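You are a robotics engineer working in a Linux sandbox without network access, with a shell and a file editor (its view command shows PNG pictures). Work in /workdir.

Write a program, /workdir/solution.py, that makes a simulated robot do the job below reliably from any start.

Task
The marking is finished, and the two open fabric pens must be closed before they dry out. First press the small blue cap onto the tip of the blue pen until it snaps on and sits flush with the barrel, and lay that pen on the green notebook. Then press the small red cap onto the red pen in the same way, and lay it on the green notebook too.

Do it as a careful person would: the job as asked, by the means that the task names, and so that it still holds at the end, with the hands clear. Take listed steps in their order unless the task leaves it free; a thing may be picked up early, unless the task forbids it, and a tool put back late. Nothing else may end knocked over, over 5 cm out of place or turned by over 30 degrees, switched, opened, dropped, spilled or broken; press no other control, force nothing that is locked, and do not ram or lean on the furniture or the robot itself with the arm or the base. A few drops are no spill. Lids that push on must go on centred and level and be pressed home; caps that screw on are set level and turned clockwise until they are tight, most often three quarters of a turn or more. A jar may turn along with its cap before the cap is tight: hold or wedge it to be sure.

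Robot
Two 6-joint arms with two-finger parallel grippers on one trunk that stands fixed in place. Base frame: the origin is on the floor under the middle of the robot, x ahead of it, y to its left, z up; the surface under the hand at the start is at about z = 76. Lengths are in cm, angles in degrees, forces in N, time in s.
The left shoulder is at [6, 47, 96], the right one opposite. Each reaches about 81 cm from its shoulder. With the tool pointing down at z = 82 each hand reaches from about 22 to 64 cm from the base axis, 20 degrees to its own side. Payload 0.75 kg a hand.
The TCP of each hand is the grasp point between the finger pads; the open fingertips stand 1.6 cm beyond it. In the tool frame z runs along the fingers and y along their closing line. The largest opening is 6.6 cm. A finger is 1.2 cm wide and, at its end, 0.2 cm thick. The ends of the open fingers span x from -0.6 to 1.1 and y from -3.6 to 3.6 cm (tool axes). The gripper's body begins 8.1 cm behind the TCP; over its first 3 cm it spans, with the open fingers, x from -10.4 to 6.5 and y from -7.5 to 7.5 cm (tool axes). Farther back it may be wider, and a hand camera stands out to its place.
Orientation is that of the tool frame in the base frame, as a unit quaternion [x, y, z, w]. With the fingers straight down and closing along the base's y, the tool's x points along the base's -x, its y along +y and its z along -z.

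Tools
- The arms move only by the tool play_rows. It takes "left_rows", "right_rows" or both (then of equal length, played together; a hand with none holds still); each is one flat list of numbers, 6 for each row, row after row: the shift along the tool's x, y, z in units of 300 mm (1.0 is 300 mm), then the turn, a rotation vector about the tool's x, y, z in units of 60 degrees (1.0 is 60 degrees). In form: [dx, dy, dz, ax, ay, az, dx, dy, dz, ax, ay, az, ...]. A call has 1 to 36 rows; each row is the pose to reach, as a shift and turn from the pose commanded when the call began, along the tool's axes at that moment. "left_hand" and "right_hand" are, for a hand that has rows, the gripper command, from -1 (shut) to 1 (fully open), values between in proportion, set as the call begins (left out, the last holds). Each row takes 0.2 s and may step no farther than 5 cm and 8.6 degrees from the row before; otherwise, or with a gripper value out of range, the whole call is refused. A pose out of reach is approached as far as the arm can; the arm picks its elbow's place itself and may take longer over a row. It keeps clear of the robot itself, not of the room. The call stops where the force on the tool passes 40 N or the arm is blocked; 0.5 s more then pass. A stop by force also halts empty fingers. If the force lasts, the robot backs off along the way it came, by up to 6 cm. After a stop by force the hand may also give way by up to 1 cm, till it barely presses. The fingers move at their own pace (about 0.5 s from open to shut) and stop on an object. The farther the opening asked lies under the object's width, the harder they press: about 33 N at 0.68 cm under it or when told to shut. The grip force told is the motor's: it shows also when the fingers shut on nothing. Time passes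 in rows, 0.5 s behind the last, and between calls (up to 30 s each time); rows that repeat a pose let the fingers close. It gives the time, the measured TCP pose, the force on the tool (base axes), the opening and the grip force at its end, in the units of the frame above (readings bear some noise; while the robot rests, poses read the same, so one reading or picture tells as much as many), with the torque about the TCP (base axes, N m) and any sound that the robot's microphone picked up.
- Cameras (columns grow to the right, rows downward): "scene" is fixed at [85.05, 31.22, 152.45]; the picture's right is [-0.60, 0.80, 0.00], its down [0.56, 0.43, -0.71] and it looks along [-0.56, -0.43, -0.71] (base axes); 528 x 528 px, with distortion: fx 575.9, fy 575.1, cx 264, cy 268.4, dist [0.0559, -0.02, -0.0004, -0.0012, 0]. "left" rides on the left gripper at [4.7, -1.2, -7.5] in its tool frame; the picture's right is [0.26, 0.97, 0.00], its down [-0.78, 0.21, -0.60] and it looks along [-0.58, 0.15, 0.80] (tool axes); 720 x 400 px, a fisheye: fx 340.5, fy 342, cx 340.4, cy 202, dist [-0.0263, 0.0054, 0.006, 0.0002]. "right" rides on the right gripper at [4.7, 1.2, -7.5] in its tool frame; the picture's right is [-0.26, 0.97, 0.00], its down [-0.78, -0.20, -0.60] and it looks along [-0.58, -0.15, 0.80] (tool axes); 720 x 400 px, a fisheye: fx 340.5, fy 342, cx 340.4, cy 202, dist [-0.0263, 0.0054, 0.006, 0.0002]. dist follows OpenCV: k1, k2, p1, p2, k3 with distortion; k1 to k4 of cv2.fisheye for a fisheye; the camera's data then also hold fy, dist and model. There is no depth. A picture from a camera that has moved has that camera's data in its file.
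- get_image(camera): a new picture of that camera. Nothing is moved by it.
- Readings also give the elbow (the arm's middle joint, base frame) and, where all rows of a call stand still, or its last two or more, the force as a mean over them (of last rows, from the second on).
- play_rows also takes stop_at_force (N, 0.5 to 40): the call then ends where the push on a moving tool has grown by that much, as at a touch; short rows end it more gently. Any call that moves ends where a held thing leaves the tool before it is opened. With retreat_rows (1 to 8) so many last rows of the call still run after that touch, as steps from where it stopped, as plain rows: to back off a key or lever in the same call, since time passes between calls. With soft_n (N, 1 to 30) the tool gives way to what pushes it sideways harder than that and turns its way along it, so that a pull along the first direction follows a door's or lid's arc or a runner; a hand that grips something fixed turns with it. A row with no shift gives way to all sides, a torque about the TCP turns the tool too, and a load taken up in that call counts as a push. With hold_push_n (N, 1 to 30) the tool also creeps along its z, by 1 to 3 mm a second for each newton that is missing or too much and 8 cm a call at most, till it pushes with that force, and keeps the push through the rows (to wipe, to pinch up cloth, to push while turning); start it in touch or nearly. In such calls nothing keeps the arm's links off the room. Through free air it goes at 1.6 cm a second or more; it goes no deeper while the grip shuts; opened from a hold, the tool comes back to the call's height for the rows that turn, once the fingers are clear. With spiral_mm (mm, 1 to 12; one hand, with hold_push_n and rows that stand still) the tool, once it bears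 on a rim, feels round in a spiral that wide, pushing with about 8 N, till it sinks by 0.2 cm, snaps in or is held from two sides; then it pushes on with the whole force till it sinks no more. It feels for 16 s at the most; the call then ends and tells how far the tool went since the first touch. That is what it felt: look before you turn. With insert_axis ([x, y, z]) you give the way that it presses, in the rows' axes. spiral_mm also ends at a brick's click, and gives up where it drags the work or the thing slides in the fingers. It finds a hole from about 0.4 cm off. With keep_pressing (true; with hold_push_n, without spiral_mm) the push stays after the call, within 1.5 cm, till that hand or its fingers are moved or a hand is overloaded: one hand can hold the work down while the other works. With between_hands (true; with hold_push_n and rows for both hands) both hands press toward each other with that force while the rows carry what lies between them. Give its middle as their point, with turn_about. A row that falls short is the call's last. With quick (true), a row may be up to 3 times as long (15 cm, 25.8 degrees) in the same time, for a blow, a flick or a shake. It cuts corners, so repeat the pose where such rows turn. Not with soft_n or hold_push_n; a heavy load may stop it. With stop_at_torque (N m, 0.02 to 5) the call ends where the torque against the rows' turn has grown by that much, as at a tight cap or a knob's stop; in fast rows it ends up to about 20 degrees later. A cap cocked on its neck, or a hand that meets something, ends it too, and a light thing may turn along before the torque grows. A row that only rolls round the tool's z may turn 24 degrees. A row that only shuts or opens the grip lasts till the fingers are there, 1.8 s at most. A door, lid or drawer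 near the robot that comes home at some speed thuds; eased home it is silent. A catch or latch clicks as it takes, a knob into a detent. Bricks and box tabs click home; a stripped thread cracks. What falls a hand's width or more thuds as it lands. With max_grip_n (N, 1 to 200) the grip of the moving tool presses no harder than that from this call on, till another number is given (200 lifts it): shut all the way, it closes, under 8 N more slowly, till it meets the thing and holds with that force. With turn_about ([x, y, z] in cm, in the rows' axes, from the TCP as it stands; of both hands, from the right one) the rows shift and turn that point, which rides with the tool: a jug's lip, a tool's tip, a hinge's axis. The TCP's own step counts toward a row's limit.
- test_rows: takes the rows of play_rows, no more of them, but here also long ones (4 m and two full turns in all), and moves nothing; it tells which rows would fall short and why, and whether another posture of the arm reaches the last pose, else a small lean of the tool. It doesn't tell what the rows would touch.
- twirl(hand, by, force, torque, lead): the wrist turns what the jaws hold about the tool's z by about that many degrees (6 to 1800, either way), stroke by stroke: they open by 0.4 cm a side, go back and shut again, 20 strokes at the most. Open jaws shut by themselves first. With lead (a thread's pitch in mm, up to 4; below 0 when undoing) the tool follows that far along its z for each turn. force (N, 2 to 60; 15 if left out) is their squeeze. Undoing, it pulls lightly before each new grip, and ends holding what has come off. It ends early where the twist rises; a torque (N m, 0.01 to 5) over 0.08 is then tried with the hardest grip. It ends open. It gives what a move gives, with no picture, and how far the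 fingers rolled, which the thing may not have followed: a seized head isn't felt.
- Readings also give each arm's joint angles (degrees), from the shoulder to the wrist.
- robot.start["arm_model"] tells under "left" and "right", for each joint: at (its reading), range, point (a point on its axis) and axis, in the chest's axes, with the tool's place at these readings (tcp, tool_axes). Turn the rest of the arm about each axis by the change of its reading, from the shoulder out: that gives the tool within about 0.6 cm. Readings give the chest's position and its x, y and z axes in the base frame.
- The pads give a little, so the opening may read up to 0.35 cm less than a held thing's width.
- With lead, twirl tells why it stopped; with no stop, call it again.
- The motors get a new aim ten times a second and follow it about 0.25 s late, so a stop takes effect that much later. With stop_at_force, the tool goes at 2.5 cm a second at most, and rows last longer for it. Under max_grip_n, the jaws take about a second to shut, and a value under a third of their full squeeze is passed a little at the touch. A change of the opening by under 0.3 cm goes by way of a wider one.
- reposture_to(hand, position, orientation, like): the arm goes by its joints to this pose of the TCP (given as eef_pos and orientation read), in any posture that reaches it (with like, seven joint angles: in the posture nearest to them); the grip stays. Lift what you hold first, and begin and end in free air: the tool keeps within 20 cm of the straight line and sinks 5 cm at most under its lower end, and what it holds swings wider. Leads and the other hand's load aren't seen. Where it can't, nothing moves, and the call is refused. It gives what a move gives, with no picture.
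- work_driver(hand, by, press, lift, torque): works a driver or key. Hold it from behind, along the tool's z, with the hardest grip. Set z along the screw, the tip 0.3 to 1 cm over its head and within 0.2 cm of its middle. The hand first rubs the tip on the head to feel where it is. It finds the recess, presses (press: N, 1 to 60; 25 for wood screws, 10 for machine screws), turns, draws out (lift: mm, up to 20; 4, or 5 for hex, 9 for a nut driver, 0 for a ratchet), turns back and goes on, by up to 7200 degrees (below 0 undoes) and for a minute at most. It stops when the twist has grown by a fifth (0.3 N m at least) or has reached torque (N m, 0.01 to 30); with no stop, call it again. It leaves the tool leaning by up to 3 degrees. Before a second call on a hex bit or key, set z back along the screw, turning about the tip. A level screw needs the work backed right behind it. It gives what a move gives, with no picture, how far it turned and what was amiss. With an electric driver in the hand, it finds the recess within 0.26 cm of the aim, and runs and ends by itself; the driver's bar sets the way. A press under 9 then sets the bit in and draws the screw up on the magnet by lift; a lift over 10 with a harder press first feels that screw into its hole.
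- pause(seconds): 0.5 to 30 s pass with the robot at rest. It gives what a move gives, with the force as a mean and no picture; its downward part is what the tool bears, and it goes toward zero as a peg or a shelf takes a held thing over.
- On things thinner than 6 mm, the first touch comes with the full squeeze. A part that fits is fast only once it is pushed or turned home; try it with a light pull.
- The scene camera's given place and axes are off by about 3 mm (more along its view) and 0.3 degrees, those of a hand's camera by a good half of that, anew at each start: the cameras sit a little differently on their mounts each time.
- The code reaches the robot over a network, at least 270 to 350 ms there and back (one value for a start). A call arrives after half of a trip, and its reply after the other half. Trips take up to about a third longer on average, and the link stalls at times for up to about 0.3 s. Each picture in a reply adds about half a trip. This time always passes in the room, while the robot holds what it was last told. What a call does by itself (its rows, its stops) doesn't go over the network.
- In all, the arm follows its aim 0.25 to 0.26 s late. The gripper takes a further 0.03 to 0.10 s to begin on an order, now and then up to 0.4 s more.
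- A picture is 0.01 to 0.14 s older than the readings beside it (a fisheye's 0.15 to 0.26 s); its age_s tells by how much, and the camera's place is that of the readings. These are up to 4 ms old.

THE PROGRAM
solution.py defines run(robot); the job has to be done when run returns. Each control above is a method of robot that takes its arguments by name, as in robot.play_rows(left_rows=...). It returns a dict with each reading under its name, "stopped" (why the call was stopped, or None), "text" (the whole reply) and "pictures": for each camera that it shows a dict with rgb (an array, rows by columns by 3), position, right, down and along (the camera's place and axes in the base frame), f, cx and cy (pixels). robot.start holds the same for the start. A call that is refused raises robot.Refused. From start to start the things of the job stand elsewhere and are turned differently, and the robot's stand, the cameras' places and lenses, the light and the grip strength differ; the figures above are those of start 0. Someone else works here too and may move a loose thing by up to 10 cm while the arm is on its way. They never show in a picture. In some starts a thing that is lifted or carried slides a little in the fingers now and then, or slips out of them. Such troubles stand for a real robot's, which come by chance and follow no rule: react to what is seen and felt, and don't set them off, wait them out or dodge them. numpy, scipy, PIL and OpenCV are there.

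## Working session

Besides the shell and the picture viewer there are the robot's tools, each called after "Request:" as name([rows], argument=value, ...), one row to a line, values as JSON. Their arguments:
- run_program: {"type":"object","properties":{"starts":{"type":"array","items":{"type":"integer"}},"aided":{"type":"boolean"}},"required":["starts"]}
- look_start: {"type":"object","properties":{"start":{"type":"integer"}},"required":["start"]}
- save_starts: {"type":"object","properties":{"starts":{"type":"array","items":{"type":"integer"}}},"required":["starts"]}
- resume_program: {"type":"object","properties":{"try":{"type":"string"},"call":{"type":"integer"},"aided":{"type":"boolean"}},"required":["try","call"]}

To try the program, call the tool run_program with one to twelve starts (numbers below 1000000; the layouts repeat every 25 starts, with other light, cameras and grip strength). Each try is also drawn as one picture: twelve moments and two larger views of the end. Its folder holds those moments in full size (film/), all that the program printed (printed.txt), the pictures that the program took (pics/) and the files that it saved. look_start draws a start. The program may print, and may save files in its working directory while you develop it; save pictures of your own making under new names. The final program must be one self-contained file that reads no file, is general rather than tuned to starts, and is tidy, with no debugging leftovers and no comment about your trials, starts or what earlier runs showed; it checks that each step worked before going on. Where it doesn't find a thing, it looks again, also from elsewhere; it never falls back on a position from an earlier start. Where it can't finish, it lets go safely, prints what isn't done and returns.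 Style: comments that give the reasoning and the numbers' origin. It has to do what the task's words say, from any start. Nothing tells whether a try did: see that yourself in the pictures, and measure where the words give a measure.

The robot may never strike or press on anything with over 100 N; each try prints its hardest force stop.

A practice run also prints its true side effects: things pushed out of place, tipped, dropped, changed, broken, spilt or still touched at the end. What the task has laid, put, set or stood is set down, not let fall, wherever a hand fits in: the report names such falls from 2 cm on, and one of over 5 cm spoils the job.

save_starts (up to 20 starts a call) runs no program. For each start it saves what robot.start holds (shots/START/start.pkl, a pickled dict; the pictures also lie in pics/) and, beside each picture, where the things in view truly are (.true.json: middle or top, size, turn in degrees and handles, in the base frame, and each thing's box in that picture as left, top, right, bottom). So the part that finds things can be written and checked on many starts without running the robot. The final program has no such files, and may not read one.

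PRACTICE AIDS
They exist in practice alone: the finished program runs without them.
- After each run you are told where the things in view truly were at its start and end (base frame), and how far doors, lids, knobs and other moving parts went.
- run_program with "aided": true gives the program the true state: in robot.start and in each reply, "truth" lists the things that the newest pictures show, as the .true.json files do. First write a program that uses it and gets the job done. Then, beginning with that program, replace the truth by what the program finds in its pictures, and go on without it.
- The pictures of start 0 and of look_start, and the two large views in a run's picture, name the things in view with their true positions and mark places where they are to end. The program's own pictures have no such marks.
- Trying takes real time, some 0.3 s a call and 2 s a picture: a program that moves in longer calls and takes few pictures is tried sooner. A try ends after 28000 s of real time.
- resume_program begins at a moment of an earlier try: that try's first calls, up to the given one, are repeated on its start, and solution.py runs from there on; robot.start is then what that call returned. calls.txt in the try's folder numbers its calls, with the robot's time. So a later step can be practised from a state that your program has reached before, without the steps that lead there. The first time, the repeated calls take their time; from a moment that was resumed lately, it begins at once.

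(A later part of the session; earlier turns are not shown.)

View /tmp/m.png

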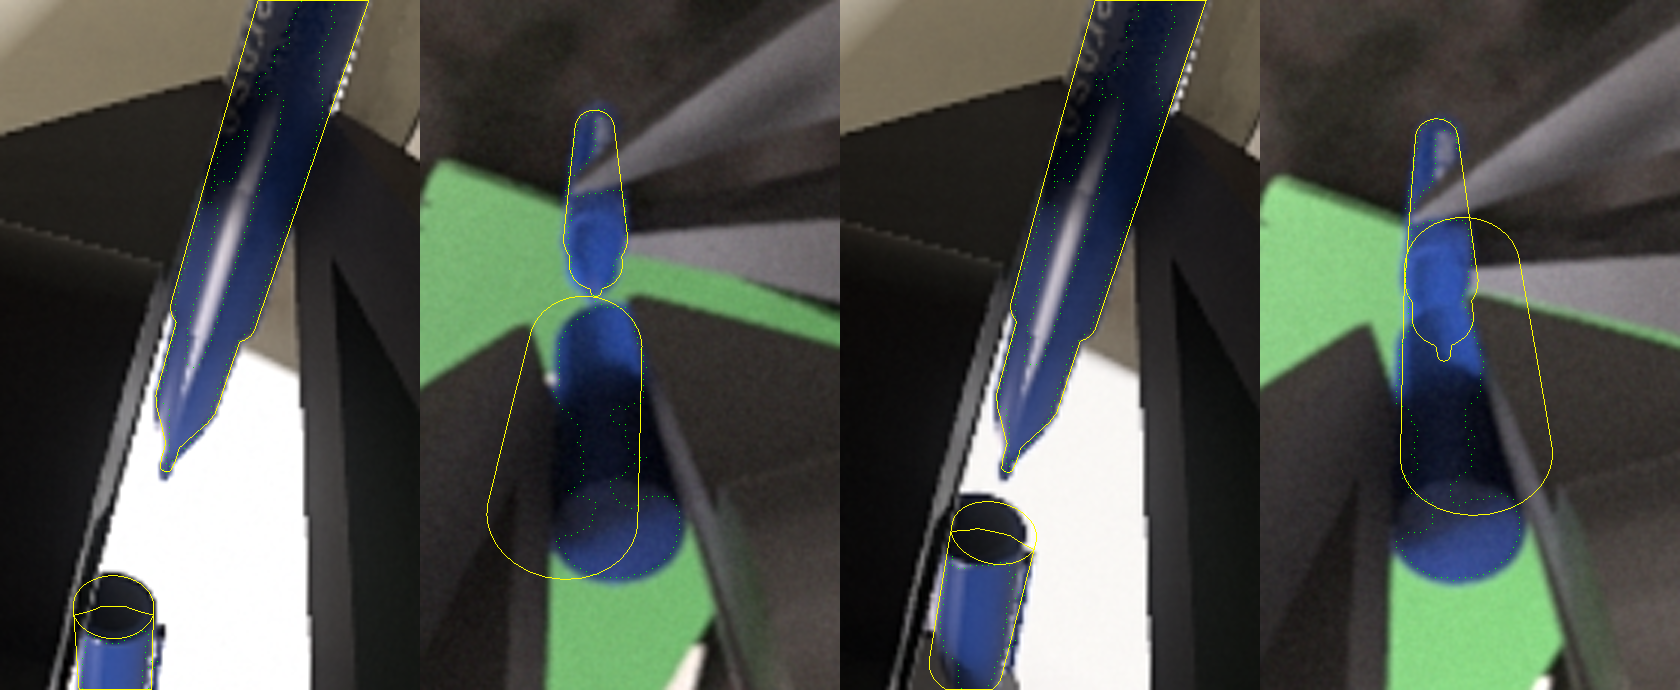

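```bash
cd /workdir && ls -la . src dev runs && cat src/10_head.py src/20_vision.py
```

```text
.:
total 48
drwxr-xr-x  8 agent agent 4096 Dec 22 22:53 .
drwxr-xr-x 22 root  root  4096 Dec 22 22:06 ..
drwxr-xr-x  2 agent agent 4096 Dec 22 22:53 dev
drwxr-xr-x  2 agent agent 4096 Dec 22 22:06 pics
drwxr-xr-x  7 agent agent 4096 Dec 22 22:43 runs
drwxr-xr-x 42 agent agent 4096 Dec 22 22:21 shots
-rw-r--r--  1 agent agent 9052 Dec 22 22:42 solution.py
drwxr-xr-x  2 agent agent 4096 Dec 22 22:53 src
drwxr-xr-x  3 agent agent 4096 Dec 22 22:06 start0

dev:
total 68
drwxr-xr-x 2 agent agent 4096 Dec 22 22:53 .
drwxr-xr-x 8 agent agent 4096 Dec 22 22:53 ..
-rw-r--r-- 1 agent agent 2218 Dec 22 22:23 base.py
-rw-r--r-- 1 agent agent 1128 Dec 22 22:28 cam.py
-rw-r--r-- 1 agent agent 1132 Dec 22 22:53 draw.py
-rw-r--r-- 1 agent agent 1101 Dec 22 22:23 e1.py
-rw-r--r-- 1 agent agent 1219 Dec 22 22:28 e2.py
-rw-r--r-- 1 agent agent  648 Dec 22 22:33 e3.py
-rw-r--r-- 1 agent agent  474 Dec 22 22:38 e4.py
-rw-r--r-- 1 agent agent  880 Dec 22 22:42 e5.py
-rw-r--r-- 1 agent agent 2213 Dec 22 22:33 fine.py
-rw-r--r-- 1 agent agent 1138 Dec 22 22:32 fric.py
-rw-r--r-- 1 agent agent 1152 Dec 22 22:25 kin.py
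-rw-r--r-- 1 agent agent  562 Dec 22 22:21 lay.py
-rw-r--r-- 1 agent agent  610 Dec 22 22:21 mont.py
-rw-r--r-- 1 agent agent 1461 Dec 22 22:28 st0.py
-rw-r--r-- 1 agent agent 1423 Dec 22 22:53 t_scene.py

runs:
total 28
drwxr-xr-x 7 agent agent 4096 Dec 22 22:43 .
drwxr-xr-x 8 agent agent 4096 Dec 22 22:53 ..
drwxr-xr-x 4 agent agent 4096 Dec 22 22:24 003_start0
drwxr-xr-x 4 agent agent 4096 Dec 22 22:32 004_start0
drwxr-xr-x 4 agent agent 4096 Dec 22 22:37 005_start0
drwxr-xr-x 4 agent agent 4096 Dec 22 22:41 006_start0
drwxr-xr-x 4 agent agent 4096 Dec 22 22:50 007_start25

src:
total 24
drwxr-xr-x 2 agent agent 4096 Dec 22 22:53 .
drwxr-xr-x 8 agent agent 4096 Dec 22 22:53 ..
-rw-r--r-- 1 agent agent 3306 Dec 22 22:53 10_head.py
-rw-r--r-- 1 agent agent 9368 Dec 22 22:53 20_vision.py
"""Cap the blue and then the red fabric pen and lay each on the green notebook.

One hand takes the pen and holds it tip up; the other sets the cap on from above
and presses until the snap is heard, then takes the barrel and lays the pen down.

The hands truly lie millimetres and degrees from where they are read, but that
offset hardly changes over a short way. So every fine move aims at what the
hand's own camera has just measured, and the readings only steer the last bit.
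Lengths are in cm and angles in degrees.
"""
from collections import namedtuple
from itertools import product

import cv2
import numpy as np
from scipy.spatial.transform import Rotation

TABLE = 76.0              # height of the work surface, from the robot's description
BOOK_TOP = TABLE + 1.35   # the notebook is 15.5 x 21 x 1.35
BOOK_SIZE = (15.5, 21.0)
FINGERTIP = 1.6           # how far the fingertips stand beyond the TCP
PAD_X = 0.25              # middle of the finger's end, which spans x = -0.6 to 1.1
X, Y, UP = np.eye(3)

# Pens and caps are bodies of revolution, given as convex parts, each a list of
# (place along the axis, radius) as measured in close-ups. The axis runs from
# tail to tip, and in a cap from its mouth to its closed end.
NIB, SHOULDER, CAP_HALF = 6.75, 4.1, 1.7
BARREL = [(-NIB, 0.38), (-6.55, 0.52), (SHOULDER, 0.52)]
SHAPES = {
    "pen": [BARREL, [(3.0, 0.4), (5.5, 0.4), (6.25, 0.12)], [(5.5, 0.1), (NIB, 0.08)]],
    "cap": [[(-CAP_HALF, 0.65), (CAP_HALF, 0.65)]],
    "capped": [BARREL, [(SHOULDER, 0.65), (SHOULDER + 2 * CAP_HALF, 0.65)]],
}
MOUTH = [(-CAP_HALF, 0.65)]


class Setback(Exception):
    """A step did not work; the job goes on from what the hands now hold."""


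# ---------------------------------------------------------------- geometry

def unit(v):
    return np.asarray(v, float) / np.linalg.norm(v)


def flat(v):
    """The horizontal part of a vector."""
    return np.array([v[0], v[1], 0.0])


def across(v, axis):
    """The part of v at right angles to a unit axis."""
    return v - axis * (v @ axis)


def turn(vector):
    return Rotation.from_rotvec(vector, degrees=True).as_matrix()


def turn_vector(matrix):
    return Rotation.from_matrix(matrix).as_rotvec(degrees=True)


def axes(first, second):
    """Right-handed axes (as columns): the first as given, the second as near as can be."""
    first = unit(first)
    second = unit(across(np.asarray(second, float), first))
    return np.column_stack([first, second, np.cross(first, second)])


Pose = namedtuple("Pose", "p R")


class Rod(namedtuple("Rod", "kind middle axis")):
    """A pen, a cap or a capped pen, in the base frame or in a tool's frame."""

    def at(self, place):
        return self.middle + place * self.axis

    def in_tool(self, pose):
        return Rod(self.kind, pose.R.T @ (self.middle - pose.p), pose.R.T @ self.axis)

    def in_base(self, pose):
        return Rod(self.kind, pose.p + pose.R @ self.middle, pose.R @ self.axis)

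    def flipped(self):
        return self._replace(axis=-self.axis)

    def spine(self):
        """Points along the axis from end to end."""
        parts = SHAPES[self.kind]
        return np.linspace(self.at(parts[0][0][0]), self.at(parts[-1][-1][0]), 15)

    @property
    def stands(self):
        return abs(self.axis[2]) > 0.7


# ------------------------------------------------------------------ seeing

# A pixel has a colour if that channel exceeds both others by a share of itself
# plus a floor for the grain, or by the ceiling (pale, glossy spots). Red needs
# the largest share because wood is reddish too; glare bleaches the notebook.
COLOURS = {"red": (0, 0.40, 6, 60), "green": (1, 0.04, 9, 20), "blue": (2, 0.24, 7, 50)}

# How well a rod explains a picture: the share of the outline near it that lies
# on its silhouette, and the share of the silhouette that is traced by outline.
Match = namedtuple("Match", "rod agrees traced")


class View:
    """A picture with its camera."""

    def __init__(self, picture):
        self.rgb = np.asarray(picture["rgb"])
        self.eye = np.array(picture["position"], float)
        self.R = axes(picture["right"], picture["down"])
        self.f = picture["f"]
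        self.K = np.array([[self.f, 0, picture["cx"]],
                           [0, picture.get("fy", self.f), picture["cy"]], [0, 0, 1.0]])
        self.dist = np.array(picture.get("dist", np.zeros(5)), float)
        self.lens = cv2.fisheye if picture.get("model") == "fisheye" else cv2
        self.masks = {}

    def project(self, points):
        local = (np.reshape(points, (-1, 3)) - self.eye) @ self.R
        none = np.zeros(3)
        return self.lens.projectPoints(local[:, None], none, none, self.K, self.dist)[0][:, 0]

    def rays(self, pixels):
        pixels = np.array(pixels, float).reshape(-1, 1, 2)
        plane = self.lens.undistortPoints(pixels, self.K, self.dist)[:, 0]
        rays = np.column_stack([plane, np.ones(len(plane))]) @ self.R.T
        return rays / np.linalg.norm(rays, axis=1, keepdims=True)

    def at_height(self, pixels, z):
        rays = self.rays(pixels)
        return self.eye + rays * ((z - self.eye[2]) / np.minimum(rays[:, 2:], -0.05))

    def shows(self, pixels):
        return np.all((pixels > 1) & (pixels < np.array(self.rgb.shape[1::-1]) - 2), axis=1)

    def mask(self, colour):
        if colour not in self.masks:
            channel, share, floor, ceiling = COLOURS[colour]
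            rgb = cv2.GaussianBlur(self.rgb.astype(np.float32), (0, 0), 0.7)
            excess = rgb[..., channel] - np.delete(rgb, channel, axis=2).max(axis=2)
            mask = excess > np.minimum(share * rgb[..., channel] + floor, ceiling)
            # A blurred edge truly lies where the colour has fallen to about half.
            mask &= excess > 0.5 * cv2.dilate(excess, np.ones((5, 5)))
            # Closing bridges the glints and the lettering on a barrel.
            brush = cv2.getStructuringElement(cv2.MORPH_ELLIPSE, (5, 5))
            self.masks[colour] = cv2.morphologyEx(mask.astype(np.uint8), cv2.MORPH_CLOSE, brush)
        return self.masks[colour]

    def outlines(self, colour):
        """The border pixels of each patch of a colour, without the picture's own border."""
        found = cv2.findContours(self.mask(colour), cv2.RETR_EXTERNAL, cv2.CHAIN_APPROX_NONE)[0]
        found = [c[:, 0].astype(float) for c in found if cv2.contourArea(c) >= 12]
        return [c[self.shows(c)] for c in found if self.shows(c).sum() >= 12]


SUPPORT_ANGLES = np.radians(np.linspace(-90, 90, 19))


def edge_distance(view, rays, rod):
    """How many pixels outside the rod's silhouette each ray passes (inside: below 0).

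    Seen along a ray, each ring of the rod is an ellipse and a convex part is their
    hull; the distance to a hull is the largest one over its supporting lines.
    """
    offset = view.eye - rod.middle
    cos = rays @ rod.axis
    sin = np.sqrt(np.maximum(1 - cos ** 2, 1e-6))
    beside = np.abs(np.cross(rays, rod.axis) @ offset) / sin
    along = (offset @ rod.axis - cos * (rays @ offset)) / sin
    c, s = np.cos(SUPPORT_ANGLES), np.sin(SUPPORT_ANGLES)
    ray_reach = np.outer(beside, c) + np.outer(along, s)
    ring_shift, ring_reach = np.outer(sin, s), np.sqrt(c ** 2 + np.outer(cos, s) ** 2)

    def to_part(part):
        reach = np.max([place * ring_shift + radius * ring_reach for place, radius in part], axis=0)
        return (ray_reach - reach).max(axis=1)

    parts = SHAPES[rod.kind]
    distance = np.min([to_part(part) for part in parts], axis=0)
    if rod.kind == "cap" and offset @ rod.axis < -CAP_HALF:
        # The mouth faces the camera and may be black: the colour then ends at its rim.
        rim = -to_part(MOUTH)
        distance = np.where((distance < 0) & (np.abs(rim) < -distance - 0.02), rim, distance)
    place = np.clip(along / sin, parts[0][0][0], parts[-1][-1][0])
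    depth = np.linalg.norm(offset - np.outer(place, rod.axis), axis=1)
    return view.f * distance / depth + 0.5   # border pixels lie half a pixel inside


def leeway(rod, shift, tilt, normal=UP, shift_normal=None, tilt_normal=None):
    """How far a guess may be off (one sigma), with other figures along a normal if given.

    The six rows are the changes of the rod's middle and axis for five parameters.
    """
    along = np.outer(normal, normal)
    spread = np.zeros((6, 5))
    spread[:3, :3] = shift * (np.eye(3) - along) + (shift_normal or shift) * along
    sideways = axes(rod.axis, np.eye(3)[np.argmin(np.abs(rod.axis))])[:, 1:]
    tilts = tilt * (np.eye(3) - along) + (tilt_normal or tilt) * along
    spread[3:, 3:] = np.radians(tilts) @ sideways
    return spread


SEEDS = np.vstack([np.zeros(5), np.random.default_rng(0).normal(size=(120, 5))])


def fit(view, pixels, guess, spread, search=True):
    """Move a guessed rod, within its leeway, until its silhouette lies on the outline.

    Outline far from the silhouette (the edge of a finger in front, a glint, the
    cap's clip, another thing) counts ever less as the tolerance is narrowed.
    """
    if len(pixels) < 12:
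        return Match(guess, 0.0, 0.0)
    stride = 1 + len(pixels) // 220
    rays = view.rays(pixels[::stride])
    trust = min(0.4 * stride, 120 / len(rays))   # neighbouring pixels err together

    def placed(x):
        change = spread @ x[:5]
        return Rod(guess.kind, guess.middle + change[:3], unit(guess.axis + change[3:]))

    def misses(x):
        return edge_distance(view, rays, placed(x)) + 0.3 * x[5]   # x[5]: the mask's own bias

    def cost(x, tolerance):
        square = (misses(x) / tolerance) ** 2
        return trust * tolerance ** 2 * np.sum(square / (1 + square)) + x @ x

    def refine(x):
        for tolerance in (8, 8, 6, 4, 4, 3, 3, 2, 2, 2):
            miss = misses(x)
            slope = np.column_stack([(misses(x + d) - miss) / 0.01 for d in 0.01 * np.eye(6)])
            weighted = slope.T * trust / (1 + (miss / tolerance) ** 2) ** 2
            step = np.linalg.solve(weighted @ slope + np.eye(6), weighted @ miss + x)
            x = x - step / max(1.0, np.abs(step).max())
        return x

    seeds = [np.append(x, 0.0) for x in SEEDS]
    tries = seeds[:1] + (sorted(seeds[1:], key=lambda x: cost(x, 6))[:3] if search else [])
    best = min(map(refine, tries), key=lambda x: cost(x, 2))
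    rod, miss = placed(best), misses(best)
    on_edge = np.sum(np.abs(miss) < 1.5)
    spine = view.project(rod.spine())
    length = np.linalg.norm(np.diff(spine[view.shows(spine)], axis=0), axis=1).sum()
    width = 1.2 * view.f / np.linalg.norm(rod.middle - view.eye)
    # A traced border has about 0.9 pixels for each pixel of its length.
    traced = stride * on_edge / (0.9 * (2 * length + 2.4 * width))
    return Match(rod, on_edge / max(1, np.sum(miss < max(6, width))), traced)


def outline_near(view, colour, rod, reach):
    """All outline pixels of a colour that show within some cm of a rod."""
    pixels = np.vstack(view.outlines(colour) + [np.empty((0, 2))])
    if not len(pixels):
        return pixels
    limit = reach * view.f / np.linalg.norm(rod.middle - view.eye)
    return pixels[edge_distance(view, view.rays(pixels), rod) < limit]


def resting_match(view, outline, kind, ground):
    """The rod of a kind, resting at that height, that best explains a patch; or None."""
    points = view.at_height(outline, ground + 0.55)
    way = np.linalg.svd(points - points.mean(axis=0), full_matrices=False)[2][0]
    spans = (points - points.mean(axis=0)) @ np.column_stack([way, np.cross(way, UP)])
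    length, width = np.ptp(spans, axis=0)
    middle = points.mean(axis=0) + way * (spans[:, 0].max() - length / 2)
    # Seen from aside, a standing cap covers up to 9 cm of the table behind it.
    if not (0.6 < width < 3.5 and (1 < length < 9 if kind == "cap" else 10 < length < 18)):
        return None
    guesses = [Rod(kind, middle, way), Rod(kind, middle, -way)]
    if kind == "cap":
        guesses.append(Rod(kind, view.at_height(outline.mean(axis=0), ground + CAP_HALF)[0], UP))
    best = None
    for guess in guesses:
        # Height and level are known but for the camera's own error.
        spread = leeway(guess, 1.0, 3 if guess.stands else 15, UP, 0.6, 3)
        match = fit(view, outline, guess, spread, search=False)
        miss = np.abs(edge_distance(view, view.rays(outline), match.rod))
        # From afar a standing cap looks like one lying along the line of sight: the rarer case.
        error = np.mean(np.minimum(miss, 3) ** 2) - 0.3 * guess.stands
        if best is None or error < best[0]:
            best = error, match._replace(agrees=np.mean(miss < 2))
    return best[1]
```

```bash
cd /workdir && cat dev/base.py dev/kin.py dev/fine.py dev/draw.py dev/mont.py; cat /tmp/a.py
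```

```text
import numpy as np, cv2, pickle, time
from scipy.spatial.transform import Rotation as Rot
np.set_printoptions(precision=2,suppress=True,linewidth=160)
def unit(v):
    v=np.asarray(v,float); return v/np.linalg.norm(v)
def rv(R): return Rot.from_matrix(R).as_rotvec(degrees=True)
def rm(v): return Rot.from_rotvec(np.asarray(v,float),degrees=True).as_matrix()
def frame(z,x):
    z=unit(z); x=np.asarray(x,float); x=unit(x-z*(x@z)); return np.column_stack([x,np.cross(z,x),z])
DOWN=frame([0,0,-1],[-1,0,0])
class Bot:
    def __init__(s,robot):
        s.r=robot; s.last=robot.start; s.log=[]; s.keep('start',robot.start)
        s.cmd={h:s.pose(h) for h in('left','right')}
    def keep(s,tag,rep):
        s.log.append((tag,dict(rep),{h:c for h,c in getattr(s,'cmd',{}).items()},{k:v for k,v in s.last.items() if k!='pictures'}))
    def save(s): pickle.dump(s.log,open('log.pkl','wb'))
    def pose(s,h): return np.array(s.last[h+'_eef_pos'],float),Rot.from_quat(s.last[h+'_orientation']).as_matrix()
    def move(s,tag='',step=3.5,turn=7.5,hold=0,grip={},opts={},quiet=False,**goals):
        n=1
        for h,(p,R) in goals.items():
            p0,R0=s.cmd[h]; n=max(n,int(np.ceil(np.linalg.norm(np.array(p)-p0)/step)),int(np.ceil(np.linalg.norm(rv(R0.T@R))/turn)))
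        a={}
        for h,(p,R) in goals.items():
            p0,R0=s.cmd[h]; d=np.r_[R0.T@(np.array(p)-p0)/30,rv(R0.T@R)/60]
            a[h+'_rows']=[float(x) for k in range(1,n+1+hold) for x in d*min(k,n)/n]
            if h in grip: a[h+'_hand']=grip[h]
        rep=s.r.play_rows(**a,**opts); s.last=rep
        for h,(p,R) in goals.items(): s.cmd[h]=(np.array(p,float),R)
        s.keep(tag,rep)
        if not quiet:
          for h in goals:
            p,R=s.pose(h)
            print(f"{rep['t']:.1f} {tag} {h[0]} at",p,'err',p-s.cmd[h][0],rv(R@s.cmd[h][1].T),'F',rep[h+'_force'],'w',rep[h+'_grip_width'],rep[h+'_finger_force'],rep['stopped'] or '',rep.get('sound') or '')
        return rep
    def pic(s,c,tag=''):
        rep=s.r.get_image(camera=c); s.keep(tag or 'pic',rep); return rep['pictures'][c]
def thing(rep,name):
    t=rep['truth']; t=t['things'] if isinstance(t,dict) else t
    return [o for o in t if name in o['name']]
JOINTS=[0,1,3,4,5,6]
class Kin:
    def __init__(s,start,h):
        m=start['arm_model'][h]
        s.q0=np.array(m['at'])[JOINTS]; s.lim=np.array(m['range'])[JOINTS]
        o=np.array(start['chest position']); 
        s.pt=np.array(m['point'])[JOINTS]+o; s.ax=np.array([unit(m['axis'][j]) for j in JOINTS])
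        s.p0=np.array(m['tcp'])+o; s.R0=Rot.from_matrix(np.array(m['tool_axes']).T).as_matrix()
    def fk(s,q,jac=False):
        R=np.eye(3); t=np.zeros(3); A=[];P=[]
        Rs=Rot.from_rotvec(s.ax*(np.array(q)-s.q0)[:,None],degrees=True).as_matrix()
        for j in range(6):
            A.append(R@s.ax[j]); P.append(R@s.pt[j]+t)
            t=t+R@(s.pt[j]-Rs[j]@s.pt[j]); R=R@Rs[j]
        p=R@s.p0+t; R=R@s.R0
        if not jac: return p,R
        A=np.array(A);P=np.array(P)
        return p,R,np.vstack([np.cross(A,p-P).T*np.pi/180,A.T])
    def ik(s,p,R,q):
        q=np.array(q,float)
        for _ in range(60):
            p1,R1,J=s.fk(q,True); e=np.r_[p-p1,rv(R@R1.T)]
            if np.abs(e).max()<1e-3: return q
            d=np.linalg.solve(J.T@J+1e-4*np.eye(6),J.T@e); q+=d*min(1,20/np.abs(d).max())
        return None
BAND=np.array([.12,.9,.38,.12,.15,.1])
class Bot2(Bot):
    def __init__(s,robot):
        super().__init__(robot)
        st=robot.start if 'arm_model' in robot.start else START0
        s.kin={h:Kin(st,h) for h in s.cmd}; s.slack={h:np.zeros(6) for h in s.cmd}
    def q(s,h): return np.array(s.last[h+'_joint angles'])[JOINTS]
    def move(s,tag='',**k):
        hs=[h for h in s.cmd if h in k]
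        q0={h:s.q(h) for h in hs}; c0={h:s.kin[h].ik(*s.cmd[h],q0[h]) for h in hs}
        rep=super().move(tag,**k)
        for h in hs:
            if rep['stopped']: s.cmd[h]=s.pose(h); s.slack[h]*=0; continue
            c1=s.kin[h].ik(*s.cmd[h],s.q(h))
            if c1 is None or c0[h] is None: continue
            s.slack[h]=np.clip(s.slack[h]+c1-c0[h]-(s.q(h)-q0[h]),-BAND,BAND)
            if not k.get('quiet'): print('     q',s.q(h),'qc-q',c1-s.q(h),'M',rep[h+'_moment'])
        return rep
    def settle(s,h,p,R,tol=.07,n=5,wz=.5):
        p=np.array(p,float); hist=[]
        for i in range(n+1):
            p1,R1=s.pose(h); e=np.r_[p-p1,rv(R@R1.T)]; hist.append(round(float(np.linalg.norm(e[:3])),2))
            if (np.linalg.norm(e[:3]*[1,1,wz])<tol and np.linalg.norm(e[3:])<1.5) or i==n: break
            J=s.kin[h].fk(s.q(h),True)[2]
            W=np.array([1,1,wz,.06,.06,.06]); best=None
            for frozen in ([],[1],[2],[1,2]):
                fr=[j for j in range(6) if j not in frozen]; dq=np.zeros(6); A=J[:,fr]*W[:,None]
                dq[fr]=np.linalg.solve(A.T@A+2e-5*np.eye(len(fr)),A.T@(e*W))
                kick=np.where(np.abs(dq)>[.04,0,0,.3,.15,.3],np.sign(dq)*BAND-s.slack[h],0)
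                cost=np.sum(((J@dq-e)*W)**2)+np.sum(((.15*np.abs(kick)+.05*(dq!=0))*np.linalg.norm(J[:3],axis=0))**2)
                if best is None or cost<best[0]: best=(cost,dq+kick)
            d=J@best[1]
            s.move('fine',quiet=True,**{h:(s.cmd[h][0]+d[:3],rm(d[3:])@s.cmd[h][1])})
        print('settle',h,p,hist,'F',s.last[h+'_force'])
    def grip(s,h,w,**o): return s.move('grip',grip={h:w/3.3-1},hold=3,opts=o,**{h:s.cmd[h]})
    def truth(s):
        print('   TRUTH',[(o['name'][:7],o['centre'],o['yaw'],o['tilt']) for o in thing(s.last,'pen') if o['centre'][2]>78])
import sys; sys.path.insert(0,'dev'); from mont import mont
import pickle,json,time,glob
np.set_printoptions(precision=2,suppress=True,linewidth=160)
def draw(v,col,rods,box=None,k=3,pad=12):
    H,W=v.rgb.shape[:2]
    if box is None:
        uv=np.vstack([v.project(r.spine()) for r in rods]); pad+=int(.7*v.f/min(np.linalg.norm(r.middle-v.eye) for r in rods))
        box=[*(uv.min(0)-pad),*(uv.max(0)+pad)]
    x0,y0,x1,y1=[int(np.clip(b,l,m)) for b,l,m in zip(box,(0,0,20,20),(W-20,H-20,W,H))]
    im=cv2.resize(v.rgb[y0:y1,x0:x1,::-1],None,fx=k,fy=k,interpolation=cv2.INTER_CUBIC)
    yy,xx=np.mgrid[:im.shape[0],:im.shape[1]]; px=np.c_[(xx.ravel()+.5)/k-.5+x0,(yy.ravel()+.5)/k-.5+y0]; rays=v.rays(px)
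    for r in rods:
        m=(edge_distance(v,rays,r)<.5).reshape(im.shape[:2]).astype(np.uint8)
        cv2.drawContours(im,cv2.findContours(m,cv2.RETR_LIST,cv2.CHAIN_APPROX_NONE)[0],-1,(0,255,255),1)
    for o in v.outlines(col):
        for p in o[::2]:
            x,y=((p-[x0,y0]+.5)*k).astype(int)
            if 0<=x<im.shape[1] and 0<=y<im.shape[0]: im[y,x]=(0,255,0) if col!='green' else (255,0,255)
    return im
import sys,cv2,numpy as np
def mont(ims,cols,out,scale=1):
    ims=[cv2.imread(i) if isinstance(i,str) else i for i in ims]
    ims=[cv2.resize(i,None,fx=scale,fy=scale,interpolation=cv2.INTER_AREA if scale<1 else cv2.INTER_CUBIC) for i in ims]
    h=max(i.shape[0] for i in ims);w=max(i.shape[1] for i in ims)
    rows=(len(ims)+cols-1)//cols
    M=np.zeros((rows*h,cols*w,3),np.uint8)
    for k,i in enumerate(ims):
        M[k//cols*h:k//cols*h+i.shape[0],k%cols*w:k%cols*w+i.shape[1]]=i
    cv2.imwrite(out,M)
if __name__=='__main__':
    mont(sys.argv[4:],int(sys.argv[2]),sys.argv[1],float(sys.argv[3]))
for f in ('src/10_head','src/20_vision','dev/draw'): exec(open(f'{f}.py').read())
L=pickle.load(open('runs/005_start0/log.pkl','rb')); rng=np.random.default_rng(1); ims=[]
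for i,(tag,rep,cmd,last) in enumerate(L):
    for c,pic in rep.get('pictures',{}).items():
        if c=='scene': continue
        v=View(pic); P={h:Pose(np.array(last[h+'_eef_pos']),Rotation.from_quat(last[h+'_orientation']).as_matrix()) for h in('left','right')}
        print(c,i)
        for k in range(5):
            t0=time.time()
            rods={'left':Rod('pen',np.array([2.3,0,1.2]),-X).in_base(P['left']),'right':Rod('cap',np.array([.25,0,1.6]),-UP).in_base(P['right'])}
            own=rods.pop(c); other=rods.popitem()[1]; y=P[c].R[:,1]
            def jig(r,s): d=s@rng.normal(size=5)*(k>0); return Rod(r.kind,r.middle+d[:3],unit(r.axis+d[3:]))
            own=jig(own,leeway(own,.2,2,y,.1,1)); other=jig(other,leeway(other,.6,5))
            px=outline_near(v,'blue',own,.8)
            a=fit(v,px,own,leeway(own,.3,3,y,.2,1.5))
            px=outline_near(v,'blue',other,3); px=px[edge_distance(v,v.rays(px),a.rod)>2.5]
            b=fit(v,px,other,leeway(other,.7,5))
            pen,cap=(a.rod,b.rod) if c=='left' else (b.rod,a.rod)
            n=unit(np.cross(a.rod.axis,a.rod.middle-v.eye)); d=cap.at(-CAP_HALF)-pen.at(NIB); gap=d@pen.axis
            o=a.rod.in_tool(P[c])
            print('  own',o.middle,o.axis,f'{a.agrees:.2f} {a.traced:.2f} other {b.agrees:.2f} {b.traced:.2f} off {across(d,pen.axis)@n:.2f} ang {np.degrees((cap.axis-pen.axis)@n):.1f} gap {gap:.2f}',n,f'{time.time()-t0:.2f}s')
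            if k==0: ims.append(draw(v,'blue',[pen,cap],(260,90,400,320) if c=='left' else (280,20,420,250),k=3))
mont(ims,4,'/tmp/m.png')
```

```bash
cd /workdir && cat dev/e2.py dev/e3.py dev/e4.py && python3 /tmp/a.py | tail -40
```

```text
def run(robot):
    b=Bot2(robot)
    u=unit([.052,1,0])
    RL=frame([0,0,-1],-u); RR=frame([0,0,-1],[0,-1,0])
    g=np.array([41.3,13.7,0])+u*2.2
    b.move('a',left=(g+[0,0,86],RL),right=([37,-17,92],RR),grip={'left':-.1,'right':0})
    b.settle('left',g+[0,0,79.5],RL)
    for k in range(8):
        b.move('dn',left=(b.cmd['left'][0]-[0,0,.4],b.cmd['left'][1]))
    b.move('up',left=(b.cmd['left'][0]+[0,0,1.2],b.cmd['left'][1]))
    b.grip('left',0); b.truth(); b.pic('left')
    b.move('up',left=(g+[-3,5,92],RL)); b.truth()
    b.move('a',right=([37,-6.8,86],RR))
    b.settle('right',[37.3,-6.8,82],RR); b.pic('right')
    b.settle('right',[37.3,-6.8,79.9],RR); b.pic('right')
    b.grip('right',0); b.truth(); b.pic('right')
    b.move('up',right=([37,-15,100],RR)); b.pic('right'); b.truth()
    for d in ([.2,0,0],[0,.2,0],[0,0,-.3],[0,0,.3],[-.5,-.5,0],[0,0,-1]):
        b.settle('right',np.array([37,-15,100])+d,RR)
    M=np.array([38,3,90]); rad=unit([M[0]-6,M[1]-47,0])
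    b.move('m',left=(M,frame([0,0,-1],-rad))); b.truth()
    b.move('m',left=(M,frame(rad,[0,0,-1])),turn=5); b.pic('scene');b.pic('left');b.pic('right'); b.truth()
    b.settle('left',M,frame(rad,[0,0,-1])); b.truth()
    b.save()
def run(robot):
    b=Bot2(robot)
    M=np.array([36,-13,90]); rad=unit([M[0]-6,M[1]-47,0]); RL=frame(rad,[0,0,-1])
    RR=frame([0,0,-1],np.cross(rad,[0,0,1]))
    b.move('m',right=([36.5,-14,102],RR))
    b.move('m',left=(M,RL),hold=2); b.pic('scene')
    def pc():
        t=[o for o in thing(b.last,'pen') if o['centre'][2]>78]
        return [np.array(o['centre']) for o in t if 'blue' in o['name']][0],[np.array(o['centre']) for o in t if 'cap' in o['name']][0]
    for gap in (2.5,.7):
        P,C=pc(); b.settle('right',b.pose('right')[0]+P+[0,0,6.75+1.7+gap]-C,RR); b.truth(); b.pic('left'); b.pic('right')
    b.pic('scene')
    b.save()
def run(robot):
    r=robot.pause(seconds=.5); robot.start.update(r)
    b=Bot2(robot)
    for k in range(14):
        r=b.move('dn',quiet=True,right=(b.cmd['right'][0]-[0,0,.5],b.cmd['right'][1]))
        print(k,r['right_eef_pos'],r['right_force'],r['left_eef_pos'],r['left_force'],r['stopped'] or '',[l for l in r['text'].split('\n') if not l.startswith(('left','right','chest','t:'))]); b.truth()
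        if k in(3,5,7,10,13): b.pic('left'); b.pic('scene')
    b.save()
left 9
  own [2.08 0.22 2.16] [-1.   -0.01  0.03] 0.34 0.43 other 0.64 0.64 off -0.15 ang 10.7 gap 3.50 [0.81 0.59 0.01] 0.16s
  own [2.11 0.21 2.1 ] [-1.   -0.01  0.03] 0.34 0.43 other 0.65 0.67 off -0.14 ang 9.9 gap 3.44 [0.81 0.59 0.01] 0.14s
  own [1.95 0.21 2.14] [-1.   -0.    0.06] 0.34 0.44 other 0.65 0.66 off -0.18 ang 10.5 gap 2.91 [0.81 0.59 0.01] 0.13s
  own [2.   0.23 2.31] [-1.   -0.    0.02] 0.36 0.45 other 0.67 0.70 off -0.18 ang 9.7 gap 3.05 [0.81 0.59 0.01] 0.12s
  own [2.09 0.22 2.17] [-1.   -0.01  0.03] 0.35 0.43 other 0.65 0.65 off -0.15 ang 10.7 gap 3.51 [0.81 0.59 0.01] 0.13s
right 10
  own [-0.16 -0.27  1.24] [ 0.02 -0.04 -1.  ] 0.15 0.29 other 0.73 0.75 off -0.15 ang -2.6 gap 2.49 [-0.07  1.    0.04] 0.13s
  own [ 0.81 -0.08  1.34] [-0.13  0.01 -0.99] 0.19 0.35 other 0.63 0.36 off -0.28 ang 2.0 gap 1.54 [-0.2   0.98 -0.04] 0.10s
  own [-0.89 -0.07  2.18] [-0.08 -0.   -1.  ] 0.31 0.57 other 0.75 0.81 off 0.16 ang 0.3 gap 2.05 [-0.24  0.97 -0.01] 0.12s
  own [-0.14 -0.3   1.68] [ 0.12 -0.03 -0.99] 0.17 0.38 other 0.73 0.75 off -0.13 ang -4.6 gap 2.14 [0.02 1.   0.09] 0.12s
  own [-0.77 -0.16  2.08] [-0.12  0.06 -0.99] 0.26 0.49 other 0.67 0.68 off -0.17 ang 3.0 gap 1.33 [-0.33  0.94 -0.08] 0.11s
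left 16
  own [2.1  0.16 2.13] [-1.    0.    0.03] 0.33 0.43 other 0.54 0.54 off 0.09 ang 3.4 gap 1.88 [0.81 0.58 0.  ] 0.14s
  own [ 2.4  -0.08  1.85] [-1.    0.04  0.02] 0.25 0.31 other 0.53 0.53 off -0.03 ang -0.3 gap 2.16 [ 0.83  0.55 -0.04] 0.13s
  own [ 2.53 -0.05  2.14] [-1.    0.03 -0.05] 0.27 0.32 other 0.56 0.61 off -0.06 ang 1.6 gap 1.61 [ 0.83  0.56 -0.04] 0.14s
  own [2.08 0.15 2.02] [-1.    0.    0.05] 0.32 0.42 other 0.50 0.51 off -0.16 ang 10.1 gap 1.71 [0.81 0.58 0.  ] 0.13s
  own [2.16 0.35 0.57] [-1.   -0.05 -0.01] 0.23 0.28 other 0.57 0.56 off -0.20 ang 9.9 gap 2.16 [0.77 0.63 0.05] 0.12s
right 17
  own [0.38 0.4  1.49] [-0.12 -0.01 -0.99] 0.21 0.38 other 0.67 0.36 off 0.29 ang -0.3 gap 0.13 [-0.28  0.96 -0.01] 0.12s
  own [0.09 0.26 1.95] [-0.03 -0.01 -1.  ] 0.20 0.39 other 0.61 0.37 off 0.24 ang -0.7 gap -0.40 [-0.24  0.97 -0.  ] 0.12s
  own [ 0.67 -0.15  1.49] [-0.12 -0.05 -0.99] 0.20 0.36 other 0.48 0.24 off -0.84 ang -2.5 gap -0.17 [-0.11  0.99  0.  ] 0.12s
  own [0.3  0.4  1.78] [-0.11  0.02 -0.99] 0.23 0.43 other 0.66 0.53 off 0.09 ang 0.0 gap -0.02 [-0.33  0.94 -0.04] 0.12s
  own [-0.38  0.07  1.61] [-0.1  -0.05 -0.99] 0.24 0.42 other 0.61 0.52 off 0.18 ang -1.6 gap 0.22 [-0.19  0.98  0.02] 0.13s
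```

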